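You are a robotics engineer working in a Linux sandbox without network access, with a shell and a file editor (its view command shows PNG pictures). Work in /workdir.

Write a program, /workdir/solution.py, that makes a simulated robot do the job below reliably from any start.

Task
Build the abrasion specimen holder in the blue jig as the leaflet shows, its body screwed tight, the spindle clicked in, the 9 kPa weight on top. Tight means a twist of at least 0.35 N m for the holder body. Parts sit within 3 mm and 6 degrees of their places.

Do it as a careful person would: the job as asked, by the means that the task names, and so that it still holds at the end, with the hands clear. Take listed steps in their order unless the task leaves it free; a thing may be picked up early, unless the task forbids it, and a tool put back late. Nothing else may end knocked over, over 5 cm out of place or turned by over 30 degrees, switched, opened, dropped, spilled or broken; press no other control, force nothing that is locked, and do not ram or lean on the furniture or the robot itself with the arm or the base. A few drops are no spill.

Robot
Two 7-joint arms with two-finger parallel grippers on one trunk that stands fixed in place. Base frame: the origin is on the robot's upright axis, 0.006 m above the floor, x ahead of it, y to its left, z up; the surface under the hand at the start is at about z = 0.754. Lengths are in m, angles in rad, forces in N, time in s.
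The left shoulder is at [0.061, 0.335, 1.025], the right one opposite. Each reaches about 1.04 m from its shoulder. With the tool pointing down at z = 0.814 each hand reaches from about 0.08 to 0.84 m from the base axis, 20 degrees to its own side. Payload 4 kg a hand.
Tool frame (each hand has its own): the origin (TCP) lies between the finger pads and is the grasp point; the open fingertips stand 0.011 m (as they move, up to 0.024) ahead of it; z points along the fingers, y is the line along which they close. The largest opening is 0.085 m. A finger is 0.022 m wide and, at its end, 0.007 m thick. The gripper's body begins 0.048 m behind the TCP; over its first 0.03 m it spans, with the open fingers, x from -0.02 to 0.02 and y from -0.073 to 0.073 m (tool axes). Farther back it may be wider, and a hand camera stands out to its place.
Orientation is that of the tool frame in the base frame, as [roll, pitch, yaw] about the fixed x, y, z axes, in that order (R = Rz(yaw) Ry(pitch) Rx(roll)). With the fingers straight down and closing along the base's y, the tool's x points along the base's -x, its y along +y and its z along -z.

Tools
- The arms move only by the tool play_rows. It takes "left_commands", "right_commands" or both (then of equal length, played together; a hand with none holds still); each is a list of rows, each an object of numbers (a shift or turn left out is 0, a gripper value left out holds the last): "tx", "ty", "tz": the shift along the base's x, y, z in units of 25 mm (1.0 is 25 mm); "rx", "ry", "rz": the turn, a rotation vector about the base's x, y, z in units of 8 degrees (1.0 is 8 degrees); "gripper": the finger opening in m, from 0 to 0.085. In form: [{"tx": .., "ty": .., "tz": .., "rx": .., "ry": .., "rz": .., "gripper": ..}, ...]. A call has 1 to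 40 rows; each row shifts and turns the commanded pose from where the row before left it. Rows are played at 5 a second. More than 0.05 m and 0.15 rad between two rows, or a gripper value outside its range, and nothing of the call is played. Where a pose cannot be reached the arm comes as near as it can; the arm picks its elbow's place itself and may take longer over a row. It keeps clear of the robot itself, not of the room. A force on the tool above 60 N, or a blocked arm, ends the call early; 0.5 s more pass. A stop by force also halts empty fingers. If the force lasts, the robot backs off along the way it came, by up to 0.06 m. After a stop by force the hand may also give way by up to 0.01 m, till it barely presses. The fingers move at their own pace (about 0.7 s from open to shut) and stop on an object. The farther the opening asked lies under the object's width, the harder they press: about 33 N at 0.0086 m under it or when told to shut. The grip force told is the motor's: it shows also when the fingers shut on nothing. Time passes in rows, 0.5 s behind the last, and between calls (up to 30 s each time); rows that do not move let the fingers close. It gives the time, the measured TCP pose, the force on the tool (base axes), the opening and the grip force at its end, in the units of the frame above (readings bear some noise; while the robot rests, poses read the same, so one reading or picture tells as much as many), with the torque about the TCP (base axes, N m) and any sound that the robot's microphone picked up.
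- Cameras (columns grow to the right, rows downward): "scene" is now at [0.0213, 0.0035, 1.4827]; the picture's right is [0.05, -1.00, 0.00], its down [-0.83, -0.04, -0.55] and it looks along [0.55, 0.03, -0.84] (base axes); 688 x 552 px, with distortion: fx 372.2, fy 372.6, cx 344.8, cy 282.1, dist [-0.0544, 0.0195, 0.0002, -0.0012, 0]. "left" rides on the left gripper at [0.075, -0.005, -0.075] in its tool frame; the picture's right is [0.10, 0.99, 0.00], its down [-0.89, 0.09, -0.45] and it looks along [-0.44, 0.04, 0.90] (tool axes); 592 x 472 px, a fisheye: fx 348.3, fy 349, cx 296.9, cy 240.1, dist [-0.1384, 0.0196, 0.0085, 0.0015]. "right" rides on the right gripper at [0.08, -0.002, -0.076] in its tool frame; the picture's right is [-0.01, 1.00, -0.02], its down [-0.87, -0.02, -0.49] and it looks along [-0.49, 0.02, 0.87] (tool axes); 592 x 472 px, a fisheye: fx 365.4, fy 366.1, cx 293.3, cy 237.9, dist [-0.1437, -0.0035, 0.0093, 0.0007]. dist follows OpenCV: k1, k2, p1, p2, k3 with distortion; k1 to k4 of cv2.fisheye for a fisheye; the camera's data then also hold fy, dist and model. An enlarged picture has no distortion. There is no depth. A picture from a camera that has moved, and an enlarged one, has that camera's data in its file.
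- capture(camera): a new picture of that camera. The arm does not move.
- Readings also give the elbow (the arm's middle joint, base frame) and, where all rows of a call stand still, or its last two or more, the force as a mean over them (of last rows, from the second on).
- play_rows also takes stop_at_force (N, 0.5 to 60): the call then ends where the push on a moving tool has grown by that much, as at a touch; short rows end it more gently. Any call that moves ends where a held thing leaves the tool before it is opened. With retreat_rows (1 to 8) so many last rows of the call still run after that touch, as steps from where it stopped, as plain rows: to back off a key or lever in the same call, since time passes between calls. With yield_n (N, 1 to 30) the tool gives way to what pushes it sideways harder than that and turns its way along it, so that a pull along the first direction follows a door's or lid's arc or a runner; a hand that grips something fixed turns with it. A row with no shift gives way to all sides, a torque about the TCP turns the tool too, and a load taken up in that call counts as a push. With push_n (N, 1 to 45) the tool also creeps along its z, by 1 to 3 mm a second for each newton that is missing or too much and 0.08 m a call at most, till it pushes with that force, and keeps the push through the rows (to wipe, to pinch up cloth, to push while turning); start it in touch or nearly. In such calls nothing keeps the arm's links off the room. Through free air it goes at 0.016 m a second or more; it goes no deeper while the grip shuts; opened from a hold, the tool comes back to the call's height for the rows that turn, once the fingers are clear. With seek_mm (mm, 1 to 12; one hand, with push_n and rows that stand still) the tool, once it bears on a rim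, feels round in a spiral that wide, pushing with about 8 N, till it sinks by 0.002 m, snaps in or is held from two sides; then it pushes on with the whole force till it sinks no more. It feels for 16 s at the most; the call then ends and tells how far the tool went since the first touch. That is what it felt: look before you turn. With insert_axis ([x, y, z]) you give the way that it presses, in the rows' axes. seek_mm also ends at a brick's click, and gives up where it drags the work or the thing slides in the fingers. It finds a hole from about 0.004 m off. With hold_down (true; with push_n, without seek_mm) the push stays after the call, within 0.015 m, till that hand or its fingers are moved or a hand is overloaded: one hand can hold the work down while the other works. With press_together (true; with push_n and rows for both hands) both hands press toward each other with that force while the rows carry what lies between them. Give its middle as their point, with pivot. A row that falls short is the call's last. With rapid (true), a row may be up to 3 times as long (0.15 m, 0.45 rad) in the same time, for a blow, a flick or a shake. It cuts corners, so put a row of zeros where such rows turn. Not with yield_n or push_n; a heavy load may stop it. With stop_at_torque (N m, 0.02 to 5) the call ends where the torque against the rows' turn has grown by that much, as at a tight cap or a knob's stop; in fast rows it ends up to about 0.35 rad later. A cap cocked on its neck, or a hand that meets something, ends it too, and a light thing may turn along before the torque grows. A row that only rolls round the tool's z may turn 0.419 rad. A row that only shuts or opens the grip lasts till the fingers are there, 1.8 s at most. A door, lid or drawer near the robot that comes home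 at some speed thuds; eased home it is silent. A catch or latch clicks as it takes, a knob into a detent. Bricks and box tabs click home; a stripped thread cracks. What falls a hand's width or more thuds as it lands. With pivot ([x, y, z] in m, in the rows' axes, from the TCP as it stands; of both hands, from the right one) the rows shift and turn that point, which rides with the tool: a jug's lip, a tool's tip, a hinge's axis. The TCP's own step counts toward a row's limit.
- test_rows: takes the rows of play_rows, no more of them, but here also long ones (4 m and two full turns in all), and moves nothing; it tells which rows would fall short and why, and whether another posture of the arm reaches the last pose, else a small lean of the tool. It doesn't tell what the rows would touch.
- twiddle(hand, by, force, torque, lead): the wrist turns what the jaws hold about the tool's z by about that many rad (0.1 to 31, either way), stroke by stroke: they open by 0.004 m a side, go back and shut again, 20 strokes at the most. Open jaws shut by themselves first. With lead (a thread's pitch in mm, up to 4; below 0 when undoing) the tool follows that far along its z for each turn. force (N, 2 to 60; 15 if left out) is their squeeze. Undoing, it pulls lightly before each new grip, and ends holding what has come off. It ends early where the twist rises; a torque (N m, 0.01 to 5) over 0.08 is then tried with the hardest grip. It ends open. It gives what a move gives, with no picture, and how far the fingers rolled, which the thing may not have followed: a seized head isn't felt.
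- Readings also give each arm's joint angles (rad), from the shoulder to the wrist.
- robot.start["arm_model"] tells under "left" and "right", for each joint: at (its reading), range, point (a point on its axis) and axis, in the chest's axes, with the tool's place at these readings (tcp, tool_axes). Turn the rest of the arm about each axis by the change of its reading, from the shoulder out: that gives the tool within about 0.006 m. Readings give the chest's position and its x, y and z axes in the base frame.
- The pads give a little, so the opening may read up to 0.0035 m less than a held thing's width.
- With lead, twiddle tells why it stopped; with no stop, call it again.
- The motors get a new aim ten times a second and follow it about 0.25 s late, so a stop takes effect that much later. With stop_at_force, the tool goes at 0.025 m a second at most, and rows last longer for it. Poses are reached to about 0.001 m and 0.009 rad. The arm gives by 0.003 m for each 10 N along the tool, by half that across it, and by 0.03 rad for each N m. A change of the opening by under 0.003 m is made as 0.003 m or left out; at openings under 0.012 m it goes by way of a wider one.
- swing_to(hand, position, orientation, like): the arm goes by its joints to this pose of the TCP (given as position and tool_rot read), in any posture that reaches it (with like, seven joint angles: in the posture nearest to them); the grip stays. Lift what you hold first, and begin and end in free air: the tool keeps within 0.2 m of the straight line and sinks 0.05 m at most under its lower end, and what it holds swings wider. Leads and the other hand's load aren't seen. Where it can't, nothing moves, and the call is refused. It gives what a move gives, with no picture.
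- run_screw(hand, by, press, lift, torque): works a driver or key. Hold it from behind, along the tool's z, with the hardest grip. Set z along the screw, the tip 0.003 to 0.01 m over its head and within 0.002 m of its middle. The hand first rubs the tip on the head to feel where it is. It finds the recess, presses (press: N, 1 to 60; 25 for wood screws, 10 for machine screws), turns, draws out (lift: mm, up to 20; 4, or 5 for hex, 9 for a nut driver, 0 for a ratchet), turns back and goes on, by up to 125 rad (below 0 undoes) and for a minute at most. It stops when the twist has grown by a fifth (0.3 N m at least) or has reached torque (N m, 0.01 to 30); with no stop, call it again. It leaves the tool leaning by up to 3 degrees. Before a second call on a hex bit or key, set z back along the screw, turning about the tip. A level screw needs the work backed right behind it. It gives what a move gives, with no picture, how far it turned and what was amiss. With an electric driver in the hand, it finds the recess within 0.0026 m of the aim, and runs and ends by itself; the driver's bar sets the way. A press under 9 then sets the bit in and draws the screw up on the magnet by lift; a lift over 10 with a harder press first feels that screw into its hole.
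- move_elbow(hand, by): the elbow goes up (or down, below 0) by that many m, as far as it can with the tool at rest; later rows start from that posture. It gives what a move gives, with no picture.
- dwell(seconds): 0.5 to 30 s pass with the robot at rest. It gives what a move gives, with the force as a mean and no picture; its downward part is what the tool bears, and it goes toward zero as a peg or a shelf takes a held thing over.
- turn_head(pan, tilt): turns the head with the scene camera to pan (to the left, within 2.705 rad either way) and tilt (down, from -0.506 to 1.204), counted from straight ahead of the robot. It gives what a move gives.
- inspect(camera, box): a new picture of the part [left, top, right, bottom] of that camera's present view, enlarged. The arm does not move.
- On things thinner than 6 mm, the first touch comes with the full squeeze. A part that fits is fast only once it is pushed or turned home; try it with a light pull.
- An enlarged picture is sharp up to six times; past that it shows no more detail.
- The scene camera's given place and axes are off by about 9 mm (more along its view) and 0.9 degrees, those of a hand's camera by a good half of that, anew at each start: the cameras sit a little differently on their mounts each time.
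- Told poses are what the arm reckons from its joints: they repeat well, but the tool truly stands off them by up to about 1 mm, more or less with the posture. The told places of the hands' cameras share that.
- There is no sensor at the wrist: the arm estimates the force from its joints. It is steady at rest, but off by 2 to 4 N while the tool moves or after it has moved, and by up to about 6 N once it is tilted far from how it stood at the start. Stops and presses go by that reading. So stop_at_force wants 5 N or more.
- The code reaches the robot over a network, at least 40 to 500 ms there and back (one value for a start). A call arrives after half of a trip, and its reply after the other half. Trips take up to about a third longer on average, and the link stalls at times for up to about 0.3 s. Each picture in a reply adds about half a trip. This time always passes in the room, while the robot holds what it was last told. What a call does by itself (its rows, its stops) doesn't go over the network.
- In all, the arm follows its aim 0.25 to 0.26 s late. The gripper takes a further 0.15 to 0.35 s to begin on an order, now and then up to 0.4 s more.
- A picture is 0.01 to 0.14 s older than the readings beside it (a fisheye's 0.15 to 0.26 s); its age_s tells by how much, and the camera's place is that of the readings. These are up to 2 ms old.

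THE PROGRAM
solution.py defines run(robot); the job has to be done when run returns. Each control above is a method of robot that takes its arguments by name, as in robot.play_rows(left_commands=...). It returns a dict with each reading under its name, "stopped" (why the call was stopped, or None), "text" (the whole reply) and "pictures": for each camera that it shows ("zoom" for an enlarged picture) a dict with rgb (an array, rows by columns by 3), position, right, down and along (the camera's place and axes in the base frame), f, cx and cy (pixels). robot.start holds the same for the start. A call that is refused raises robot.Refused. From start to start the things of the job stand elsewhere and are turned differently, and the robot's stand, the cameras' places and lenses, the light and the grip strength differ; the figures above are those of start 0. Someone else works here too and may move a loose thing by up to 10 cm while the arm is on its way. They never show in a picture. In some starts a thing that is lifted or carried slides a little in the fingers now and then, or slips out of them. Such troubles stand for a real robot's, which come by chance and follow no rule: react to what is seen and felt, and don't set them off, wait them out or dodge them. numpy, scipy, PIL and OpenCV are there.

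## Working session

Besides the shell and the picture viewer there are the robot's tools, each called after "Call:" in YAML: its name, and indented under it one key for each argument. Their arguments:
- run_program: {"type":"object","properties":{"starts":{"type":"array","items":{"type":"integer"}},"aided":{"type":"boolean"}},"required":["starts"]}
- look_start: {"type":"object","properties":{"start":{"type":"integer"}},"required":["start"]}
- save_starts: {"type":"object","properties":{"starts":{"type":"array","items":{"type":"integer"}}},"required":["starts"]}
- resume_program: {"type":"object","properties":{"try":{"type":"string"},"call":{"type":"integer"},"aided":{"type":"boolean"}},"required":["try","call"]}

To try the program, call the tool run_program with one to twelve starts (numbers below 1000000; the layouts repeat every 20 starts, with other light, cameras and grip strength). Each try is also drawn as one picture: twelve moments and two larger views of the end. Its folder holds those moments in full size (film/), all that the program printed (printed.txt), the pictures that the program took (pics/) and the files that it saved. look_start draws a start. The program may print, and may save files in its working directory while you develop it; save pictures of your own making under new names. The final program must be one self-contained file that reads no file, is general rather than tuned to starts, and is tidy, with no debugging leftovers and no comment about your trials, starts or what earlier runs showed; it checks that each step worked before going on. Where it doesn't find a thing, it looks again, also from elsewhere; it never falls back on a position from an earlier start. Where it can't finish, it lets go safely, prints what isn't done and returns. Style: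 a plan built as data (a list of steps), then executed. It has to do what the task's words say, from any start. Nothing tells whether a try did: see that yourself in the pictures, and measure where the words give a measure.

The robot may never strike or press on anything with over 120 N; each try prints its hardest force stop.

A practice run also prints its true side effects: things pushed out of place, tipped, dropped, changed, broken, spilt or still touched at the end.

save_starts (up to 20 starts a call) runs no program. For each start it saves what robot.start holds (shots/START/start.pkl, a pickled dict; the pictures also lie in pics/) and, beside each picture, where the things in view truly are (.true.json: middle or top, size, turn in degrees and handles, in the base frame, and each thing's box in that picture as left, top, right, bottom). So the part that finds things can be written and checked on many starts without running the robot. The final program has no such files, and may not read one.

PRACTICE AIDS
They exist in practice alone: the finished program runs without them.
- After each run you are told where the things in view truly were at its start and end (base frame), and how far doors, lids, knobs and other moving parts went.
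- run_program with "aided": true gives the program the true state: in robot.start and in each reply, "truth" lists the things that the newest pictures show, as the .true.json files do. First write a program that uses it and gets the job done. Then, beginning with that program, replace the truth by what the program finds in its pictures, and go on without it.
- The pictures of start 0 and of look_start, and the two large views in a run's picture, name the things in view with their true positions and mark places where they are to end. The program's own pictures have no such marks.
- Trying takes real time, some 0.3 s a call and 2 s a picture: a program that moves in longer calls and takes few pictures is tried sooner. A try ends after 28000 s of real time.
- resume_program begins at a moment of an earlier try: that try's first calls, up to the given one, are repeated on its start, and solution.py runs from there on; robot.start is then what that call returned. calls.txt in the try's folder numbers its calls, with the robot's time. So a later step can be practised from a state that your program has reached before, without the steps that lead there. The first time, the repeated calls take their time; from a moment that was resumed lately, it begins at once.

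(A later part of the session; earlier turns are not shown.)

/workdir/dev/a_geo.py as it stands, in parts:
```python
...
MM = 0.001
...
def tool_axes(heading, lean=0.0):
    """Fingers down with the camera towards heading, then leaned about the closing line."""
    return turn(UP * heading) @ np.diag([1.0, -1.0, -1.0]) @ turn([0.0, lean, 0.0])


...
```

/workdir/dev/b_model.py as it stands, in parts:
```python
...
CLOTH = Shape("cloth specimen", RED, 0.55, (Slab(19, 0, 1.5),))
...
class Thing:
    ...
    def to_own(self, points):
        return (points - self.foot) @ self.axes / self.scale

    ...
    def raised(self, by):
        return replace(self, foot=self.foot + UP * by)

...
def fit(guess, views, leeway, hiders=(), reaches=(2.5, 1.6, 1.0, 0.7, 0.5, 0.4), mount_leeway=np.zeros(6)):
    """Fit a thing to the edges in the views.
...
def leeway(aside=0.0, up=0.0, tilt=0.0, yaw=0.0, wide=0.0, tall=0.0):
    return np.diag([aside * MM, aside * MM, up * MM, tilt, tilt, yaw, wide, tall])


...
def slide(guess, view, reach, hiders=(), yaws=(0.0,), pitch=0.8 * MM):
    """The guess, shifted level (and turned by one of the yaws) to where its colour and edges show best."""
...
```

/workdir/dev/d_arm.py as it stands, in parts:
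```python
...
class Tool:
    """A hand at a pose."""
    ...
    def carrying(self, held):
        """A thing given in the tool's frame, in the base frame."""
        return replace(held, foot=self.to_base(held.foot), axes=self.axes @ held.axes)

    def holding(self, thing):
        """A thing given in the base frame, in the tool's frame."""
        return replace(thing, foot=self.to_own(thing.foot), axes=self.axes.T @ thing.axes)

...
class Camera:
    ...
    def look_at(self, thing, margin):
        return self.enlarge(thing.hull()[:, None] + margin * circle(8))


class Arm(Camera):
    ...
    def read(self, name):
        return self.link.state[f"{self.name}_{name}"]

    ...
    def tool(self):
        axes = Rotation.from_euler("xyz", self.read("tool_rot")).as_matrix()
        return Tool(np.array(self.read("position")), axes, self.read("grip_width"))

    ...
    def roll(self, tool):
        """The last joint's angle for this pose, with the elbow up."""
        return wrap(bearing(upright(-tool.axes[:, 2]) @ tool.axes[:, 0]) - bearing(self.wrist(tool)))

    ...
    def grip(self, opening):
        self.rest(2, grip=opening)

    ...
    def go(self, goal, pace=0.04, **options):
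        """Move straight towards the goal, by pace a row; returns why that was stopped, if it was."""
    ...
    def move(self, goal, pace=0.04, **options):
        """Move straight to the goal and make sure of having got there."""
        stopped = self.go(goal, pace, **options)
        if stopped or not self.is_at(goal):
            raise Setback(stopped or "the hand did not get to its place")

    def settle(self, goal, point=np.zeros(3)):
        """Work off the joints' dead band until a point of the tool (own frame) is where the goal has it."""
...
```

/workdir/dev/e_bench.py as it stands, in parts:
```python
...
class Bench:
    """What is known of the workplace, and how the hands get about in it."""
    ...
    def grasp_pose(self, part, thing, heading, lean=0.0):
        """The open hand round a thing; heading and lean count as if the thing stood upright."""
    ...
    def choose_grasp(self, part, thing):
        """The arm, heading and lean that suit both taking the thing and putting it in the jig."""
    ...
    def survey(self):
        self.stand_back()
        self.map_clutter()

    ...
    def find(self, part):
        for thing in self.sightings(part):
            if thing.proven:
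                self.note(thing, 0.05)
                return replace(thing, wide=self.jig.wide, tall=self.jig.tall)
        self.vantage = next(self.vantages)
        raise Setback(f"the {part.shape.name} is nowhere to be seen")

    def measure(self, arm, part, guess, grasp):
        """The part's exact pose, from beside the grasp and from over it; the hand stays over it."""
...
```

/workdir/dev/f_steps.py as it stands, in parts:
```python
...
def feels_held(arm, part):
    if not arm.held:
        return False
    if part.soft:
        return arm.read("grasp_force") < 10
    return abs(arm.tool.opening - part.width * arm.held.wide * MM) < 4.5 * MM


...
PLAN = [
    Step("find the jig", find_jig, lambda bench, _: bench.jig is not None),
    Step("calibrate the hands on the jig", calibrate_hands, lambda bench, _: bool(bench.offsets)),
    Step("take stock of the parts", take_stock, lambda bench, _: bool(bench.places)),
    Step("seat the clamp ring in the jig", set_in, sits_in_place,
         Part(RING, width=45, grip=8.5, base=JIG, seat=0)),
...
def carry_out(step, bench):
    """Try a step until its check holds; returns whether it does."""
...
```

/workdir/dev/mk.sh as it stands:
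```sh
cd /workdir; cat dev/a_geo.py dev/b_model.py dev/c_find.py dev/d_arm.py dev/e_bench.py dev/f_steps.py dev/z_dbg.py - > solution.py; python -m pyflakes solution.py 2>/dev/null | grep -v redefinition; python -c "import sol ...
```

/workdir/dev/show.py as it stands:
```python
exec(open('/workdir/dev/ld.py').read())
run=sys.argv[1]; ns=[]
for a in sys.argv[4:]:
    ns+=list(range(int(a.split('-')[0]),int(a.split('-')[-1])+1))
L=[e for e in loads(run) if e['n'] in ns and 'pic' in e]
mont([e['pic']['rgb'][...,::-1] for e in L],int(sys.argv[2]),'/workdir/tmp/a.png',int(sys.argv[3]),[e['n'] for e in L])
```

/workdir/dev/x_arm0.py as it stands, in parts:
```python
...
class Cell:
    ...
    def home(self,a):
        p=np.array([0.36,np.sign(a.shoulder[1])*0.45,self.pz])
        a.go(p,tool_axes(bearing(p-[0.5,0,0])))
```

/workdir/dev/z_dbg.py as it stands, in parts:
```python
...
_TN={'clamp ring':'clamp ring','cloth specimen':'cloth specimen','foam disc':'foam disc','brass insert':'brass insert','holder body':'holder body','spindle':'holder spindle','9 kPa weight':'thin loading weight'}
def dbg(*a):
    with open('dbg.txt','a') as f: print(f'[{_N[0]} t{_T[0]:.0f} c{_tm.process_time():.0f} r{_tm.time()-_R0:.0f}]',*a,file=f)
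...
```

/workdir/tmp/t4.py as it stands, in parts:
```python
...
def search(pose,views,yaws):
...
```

```bash
cd /workdir; grep -n "" runs/019_start26/dbg.txt | sed -n '/lay the cloth/,+14p' | cut -c1-230; sed -n '/^13[0-9] \|^14[0-9] /p' runs/019_start26/trace.txt | cut -c1-170; python dev/show.py 019_start26 3 500 128-148
```

```text
42:[124 t190 c17 r192] == lay the cloth specimen in the ring
43:[132 t207 c17 r206] confirm scene g0.90 cloth specimen m0.90 at [332.5 234.1 672.4] tilt 0.0 w0.932 t0.909 err [-0.5  0.1  0.1] ttilt 0 h0.001
44:[132 t207 c17 r207] grasp left hd 1.92 lean 0.00 awk 0.10
45:[137 t216 c17 r213] locate cloth specimen m0.89 at [332.8 234.  672.8] tilt 0.2 w0.936 t0.934 err [-0.2 -0.   0.5] ttilt 0 h0.001
46:[137 t216 c17 r213] measure cloth specimen m0.88 at [332.7 233.8 672.5] tilt 0.0 w0.936 t0.935 err [-0.3 -0.2  0.2] ttilt 0 h0.001
47:[144 t228 c17 r225] inhand False cloth specimen m0.88 at [333.3 233.9 692.1] tilt 0.1 w0.936 t0.935 err [ 0.3 -0.1 -2.2] ttilt 22 h0.001 held [-0.36 -0.66 20.47] near 0.89 wide 0.88 open 0.0331 0.0
48:[148 t234 c17 r234] SETBACK the cloth specimen is not seen between the fingers ['lay_in', 'line_up', 'see_in_hand']
49:[152 t244 c17 r240] release [-0.4, 0.4, 0.9] 0.0331
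50:[166 t266 c18 r257] check False ([0.362, 0.248, 0.66], 149, [0.649, 0.67], 166)
51:[173 t275 c18 r266] confirm scene g0.88 cloth specimen m0.25 at [345.  241.9 672.5] tilt 0.0 w0.939 t0.935 err [-17.   -6.1  13.2] ttilt 149 h0.001
52:[180 t275 c19 r271] confirm scene g0.77 cloth specimen m0.49 at [401.8  83.9 672.4] tilt 0.0 w0.936 t0.933 err [  39.8 -164.1   13.1] ttilt 149 h0.001
53:[181 t275 c19 r272] confirm scene g0.46 cloth specimen m0.50 at [359.3 245.4 672.4] tilt 0.0 w0.936 t0.930 err [-2.7 -2.6 13.1] ttilt 149 h0.001
54:[182 t275 c19 r273] confirm scene g0.45 cloth specimen m0.25 at [311.6 296.3 672.4] tilt 0.0 w0.941 t0.935 err [-50.4  48.3  13.1] ttilt 149 h0.001
55:[183 t275 c19 r273] confirm scene g0.42 cloth specimen m0.48 at [309.4 520.5 672.4] tilt 0.0 w0.929 t0.935 err [-52.6 272.5  13.1] ttilt 149 h0.001
56:[184 t275 c19 r274] confirm scene g0.42 cloth specimen m0.37 at [249.   93.5 672.4] tilt 0.0 w0.937 t0.933 err [-113.  -154.5   13.1] ttilt 149 h0.001
133 t211.4 play_ l 8 [408.2, 261.5, 953.1] [3.14, -0.004, 1.915] F [-1.2, 1.1, 0.8] g 0.0505 q [-0.26, 0.27, -0.56, 1.92, 0.18, 1.0, -2.3]
134 t213.8 play_ l 8 [407.4, 261.7, 744.4] [3.14, -0.004, 1.915] F [-0.5, 0.5, 0.2] g 0.0505 q [0.02, 0.69, -0.24, 2.16, 0.5, 0.34, -2.59]
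136 t215.9 play_ l 5 [332.5, 234.5, 724.7] [3.14, -0.004, 1.916] F [0.4, 0.0, 1.0] g 0.0505 q [0.3, 0.7, -0.04, 2.38, 0.48, 0.07, -2.73]
138 t218.3 play_ l 5 [333.0, 234.0, 698.7] [3.14, -0.002, 1.915] F [-1.5, -0.1, 0.8] g 0.0505 q [0.35, 0.78, 0.02, 2.38, 0.47, -0.03, -2.72]
139 t219.9 play_ l 2 [332.9, 234.1, 698.6] [3.14, -0.003, 1.923] F [-1.7, 0.4, 1.6] g 0.0403 q [0.35, 0.78, 0.02, 2.38, 0.46, -0.03, -2.73]
140 t222.4 play_ l 9 [333.0, 234.3, 693.2] [3.14, -0.003, 1.923] F [-0.9, -1.4, 2.2] g 0.0403 q [0.36, 0.8, 0.04, 2.38, 0.46, -0.05, -2.72]
141 t224.1 play_ l 2 [333.2, 234.2, 692.9] [3.14, -0.003, 1.923] F [-0.6, -2.3, 0.4] g 0.0365 q [0.36, 0.8, 0.04, 2.38, 0.46, -0.05, -2.72]
142 t225.3 play_ l 2 [333.2, 234.3, 693.0] [3.14, -0.003, 1.923] F [-0.7, -2.3, 0.4] g 0.0331 q [0.36, 0.8, 0.04, 2.38, 0.46, -0.05, -2.72]
143 t227.6 play_ l 8 [333.8, 234.4, 712.6] [3.14, -0.002, 1.923] F [-0.7, -1.2, -0.6] g 0.0331 q [0.33, 0.74, -0.01, 2.38, 0.45, 0.03, -2.71]
145 t229.8 play_ l 5 [333.9, 234.6, 795.7] [3.138, -0.003, 1.923] F [-1.0, -0.7, -1.7] g 0.0331 q [0.14, 0.48, -0.25, 2.34, 0.34, 0.36, -2.61]
146 t232.2 play_ l 8 [402.8, 87.3, 795.9] [-3.14, -0.005, 1.403] F [-1.0, 0.0, -0.4] g 0.0331 q [0.35, 0.67, -0.39, 1.92, 0.41, 0.64, -2.4]
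147 t233.9 play_ l 5 [403.2, 87.7, 716.1] [3.142, -0.004, 1.4] F [-1.4, 0.8, 0.2] g 0.0331 q [0.44, 0.83, -0.26, 1.95, 0.48, 0.43, -2.45]
149 t236.1 play_ l 5 [403.3, 88.0, 796.0] [3.142, -0.004, 1.4] F [-1.2, -0.1, -1.5] g 0.0331 q [0.35, 0.66, -0.38, 1.92, 0.4, 0.64, -2.38]
```

View /workdir/tmp/a.png

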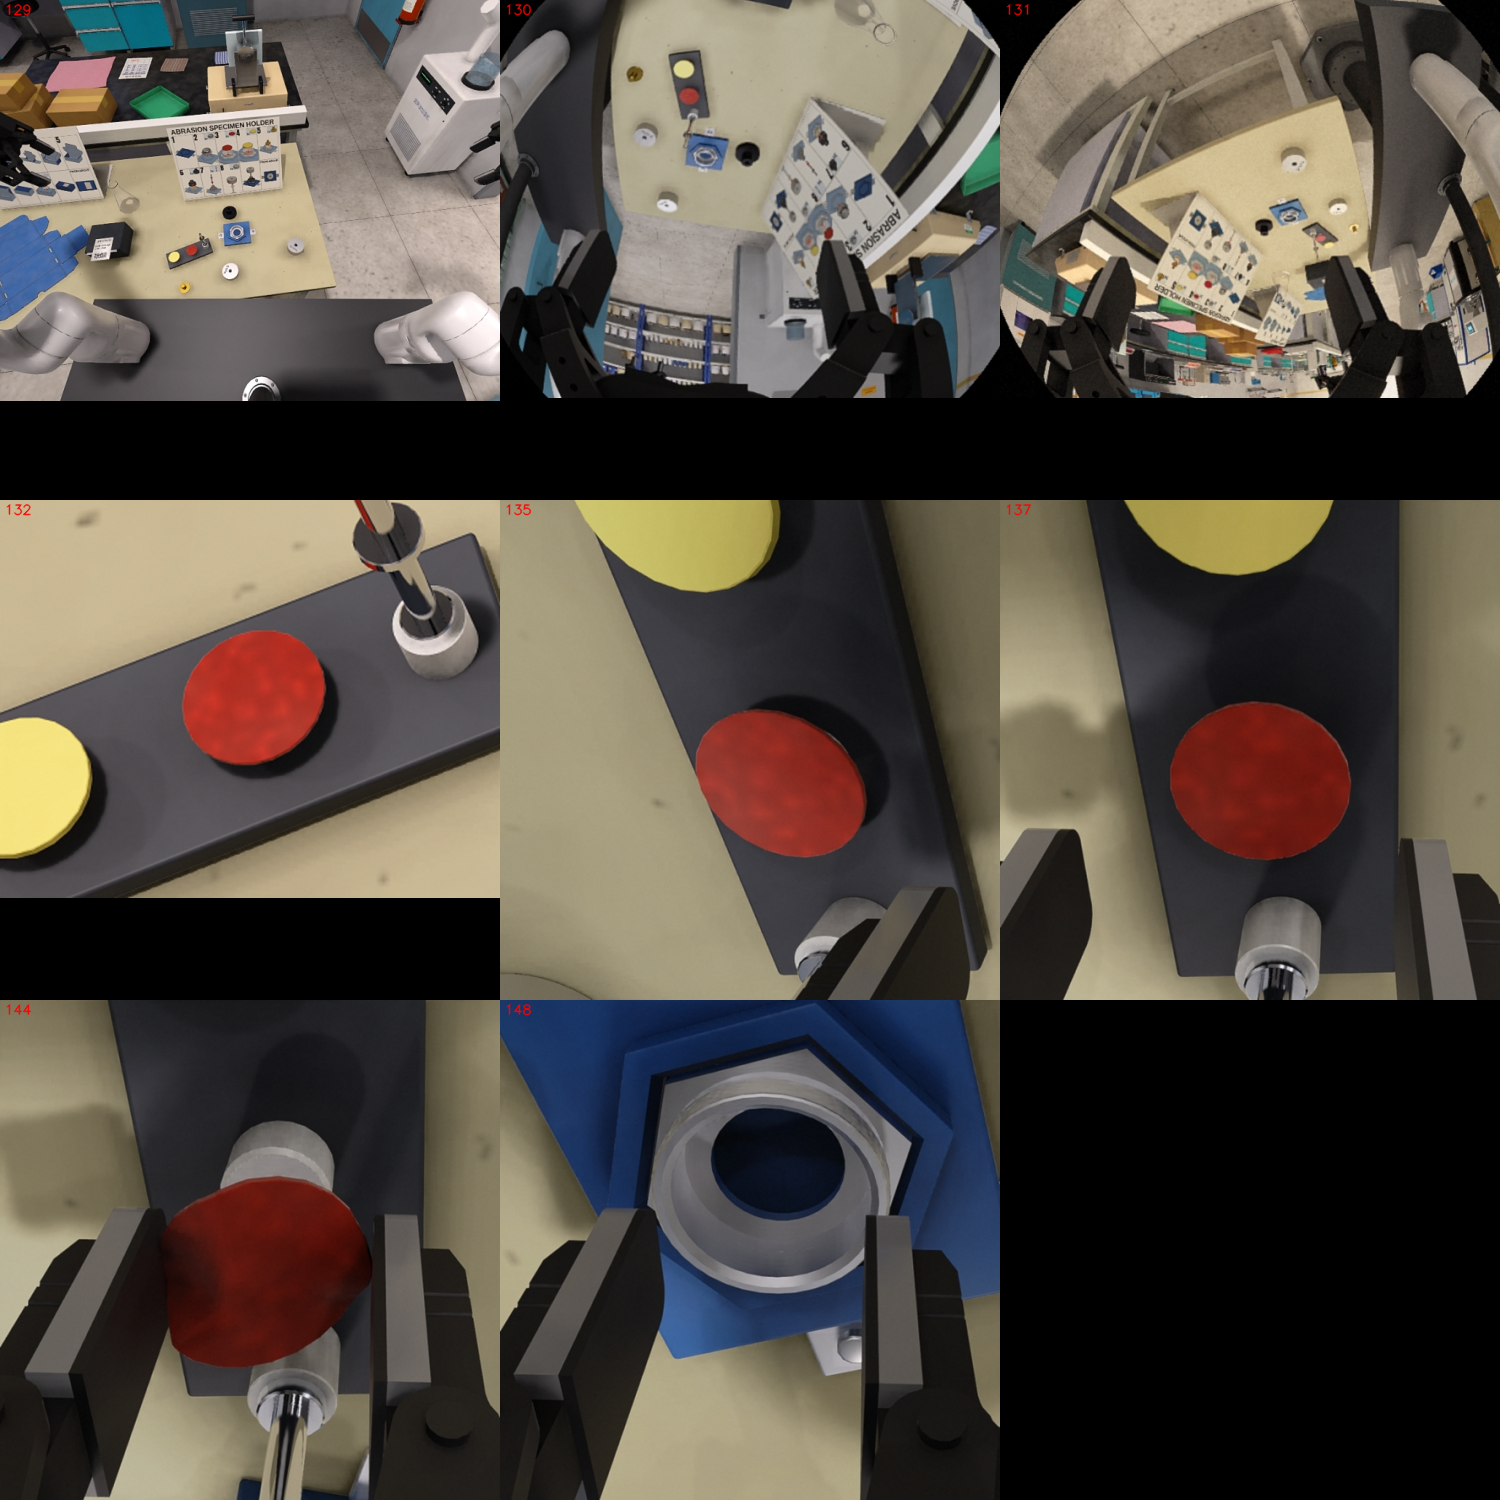

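```bash
cd /workdir && grep -h "inhand.*\(cloth\|foam\)" runs/01[789]_start*/dbg.txt | sed 's/.*inhand False //' | python -c "
import sys,re
for l in sys.stdin:
    w=float(re.search(r' w([\d.]+)',l)[1]); o=float(re.search(r'open ([\d.]+)',l)[1])
    e=re.search(r'err (\[.*?\]) ttilt (\d+)',l)
    print(l[:5],'sq %.1f'%(38*w-o*1000),e and e.groups())
"
```

```text
cloth sq 2.3 ('[ 1.  -0.6 -1.3]', '4')
cloth sq 2.3 ('[ 0.2 -1.2 -0.8]', '3')
foam  sq 2.2 ('[ 0.8 -0.1 -1.5]', '1')
foam  sq 2.2 ('[ 0.1 -0.1 -1.7]', '1')
cloth sq 1.7 ('[ 0.8  0.6 -5.5]', '12')
cloth sq 1.7 ('[ 0.5  0.6 -6.1]', '12')
cloth sq 3.4 ('[ 0.6 -0.9 -2.9]', '1')
cloth sq 2.6 ('[ 0.6  0.6 -4. ]', '9')
cloth sq 2.6 ('[ 0.2  0.8 -4.2]', '9')
foam  sq 1.6 ('[-0.   0.6 -1.9]', '0')
foam  sq 1.6 ('[-0.4  0.6 -1.9]', '1')
cloth sq 2.2 ('[-0.  -0.7 -5.6]', '9')
cloth sq 2.2 ('[-0.1  0.  -6. ]', '10')
foam  sq 1.9 ('[-0.   0.8 -2.5]', '2')
foam  sq 1.9 ('[-0.2  0.7 -2.3]', '2')
cloth sq 1.2 ('[ 0.  -0.3 -1.4]', '4')
cloth sq 1.2 ('[ 0.6  0.2 -0.6]', '6')
cloth sq 2.5 ('[ 0.9 -0.3 -6.3]', '7')
cloth sq 2.5 ('[ 0.1 -0.7 -5.8]', '7')
foam  sq -0.1 ('[-126.7 -121.    -1.7]', '0')
foam  sq -0.1 ('[   6.9 -288.2   22.3]', '0')
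foam  sq 2.3 ('[-0.3  0.  -2.8]', '1')
foam  sq 2.3 ('[ 0.2 -0.5 -3.3]', '1')
cloth sq 1.8 ('[ 0.3  0.7 -1.3]', '2')
cloth sq 1.8 ('[ 0.2 -0.  -2. ]', '2')
foam  sq 1.5 ('[-0.2 -0.1 -1.6]', '0')
foam  sq 1.5 ('[ 0.2 -0.1 -1.9]', '0')
cloth sq 2.5 ('[ 0.3 -0.1 -2.2]', '22')
cloth sq 2.3 ('[-0.6 -0.7 -6.8]', '8')
cloth sq 2.3 ('[-0.4 -0.  -7.1]', '8')
foam  sq 2.0 ('[ 0.   0.5 -3.3]', '1')
foam  sq 2.0 ('[-0.7  1.  -3.3]', '3')
cloth sq 1.9 ('[-0.  -0.3 -4.6]', '10')
cloth sq 1.9 ('[-0.2 -0.1 -4.6]', '10')
foam  sq 1.8 ('[ 0.1  0.3 -2.2]', '1')
foam  sq 1.8 ('[-0.2 -0.  -2.5]', '3')
cloth sq 2.1 ('[ 0.4 -0.1 -4.9]', '2')
cloth sq 2.1 ('[-0.3 -0.1 -4.7]', '2')
foam  sq 1.9 ('[-0.5 -0.8 -1.5]', '1')
foam  sq 1.9 ('[-0.8  0.1 -1.8]', '1')
cloth sq 3.9 ('[ 0.3  0.2 -3.9]', '4')
cloth sq 3.9 ('[ 0.6 -0.3 -4.2]', '4')
foam  sq 2.3 ('[-0.6  0.4 -2.7]', '0')
foam  sq 2.3 ('[-0.4  0.4 -3.3]', '1')
cloth sq 1.4 ('[ 0.4 -0.2 -8.2]', '1')
cloth sq 1.4 ('[-0.3 -0.8 -7.9]', '1')
foam  sq 2.8 ('[-0.3 -1.3 -3.8]', '1')
foam  sq 2.8 ('[-0.9 -0.6 -3.8]', '1')
```

```bash
cd /workdir && cat > dev/x_disc.py <<'E'

def run(robot):
    bench=Bench(robot)
    for step in PLAN[:3]: carry_out(step,bench)
    rng=np.random.default_rng(int(abs(bench.jig.foot[0])*1e6))
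    for part in (PLAN[4].part,PLAN[5].part):
        bench.survey(); guess=bench.find(part)
        arm,heading,lean=bench.choose_grasp(part,guess)
        thing=bench.measure(arm,part,guess,bench.grasp_pose(part,guess,heading,lean))
        name=_TN[part.shape.name]; c0=np.array(TRUTH[name]['centre']); home=thing
        tests=[(d,s) for d in (3,7) for s in (1.2,2.2,4.5,8)]*(2 if part.shape is CLOTH else 1)
        for k in rng.permutation(len(tests)):
            depth,sq=tests[k]
            p=replace(part,grip=-depth); width=p.width*thing.wide*MM
            grasp=bench.grasp_pose(p,thing,heading,lean)
            over=bench.grasp_pose(part,thing,heading,lean).raised(0.008)
            arm.move(over,pace=0.012); arm.settle(over)
            arm.grip(width+4.2*MM); arm.go(grasp,pace=2*MM)
            if sq<3: arm.grip(width+(3.2-sq)*MM+3.2*MM); arm.grip(width+(3.2-sq)*MM)
            else: arm.grip(width+1*MM)
            arm.grip(width-sq*MM)
            t0=arm.tool; c1=c0+thing.foot-home.foot
            def rep():
                arm.look_at(arm.tool.carrying(t0.holding(thing)),0.02); T=TRUTH[name]
                return (arm.tool.to_own(np.array(T['centre']))-t0.to_own(c1))*1000,T['tilt']
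            arm.go(arm.tool.raised(0.02),pace=0.004); a=rep(); n=_N[0]
            up=grasp.raised(0.13)
            arm.go(up,pace=0.03); arm.go(Tool(up.position+[0,0.1*arm.side,0],tool_axes(heading+0.3*np.sign(-arm.roll(up)),lean)),pace=0.03); arm.go(up,pace=0.03)
            back=bench.grasp_pose(p,home,heading,lean)
            arm.go(back.raised(0.02),pace=0.03); b=rep()
            o,f=arm.tool.opening,arm.read('grasp_force')
            arm.go(back.raised(0.001),pace=0.004); arm.settle(back.raised(0.001))
            while arm.tool.opening<width: arm.grip(arm.tool.opening+3.6*MM)
            arm.grip(width+0.012); arm.go(back.raised(0.03),pace=0.01)
            v=arm.look_at(home,0.02); T=TRUTH[name]
            dbg('TEST',name[:5],n,'depth',depth,'sq',sq,'real %.1f'%((width-o)*1000),'F',f,a,b,'after',(np.array(T['centre'])-c0)*1000,T['tilt'])
            if abs(T['centre'][2]-c0[2])>0.002: break
            thing=fit(slide(home,v,0.01),[v],leeway(aside=1))
E
sh dev/mk.sh < dev/x_disc.py
```

```text
(no output)
```

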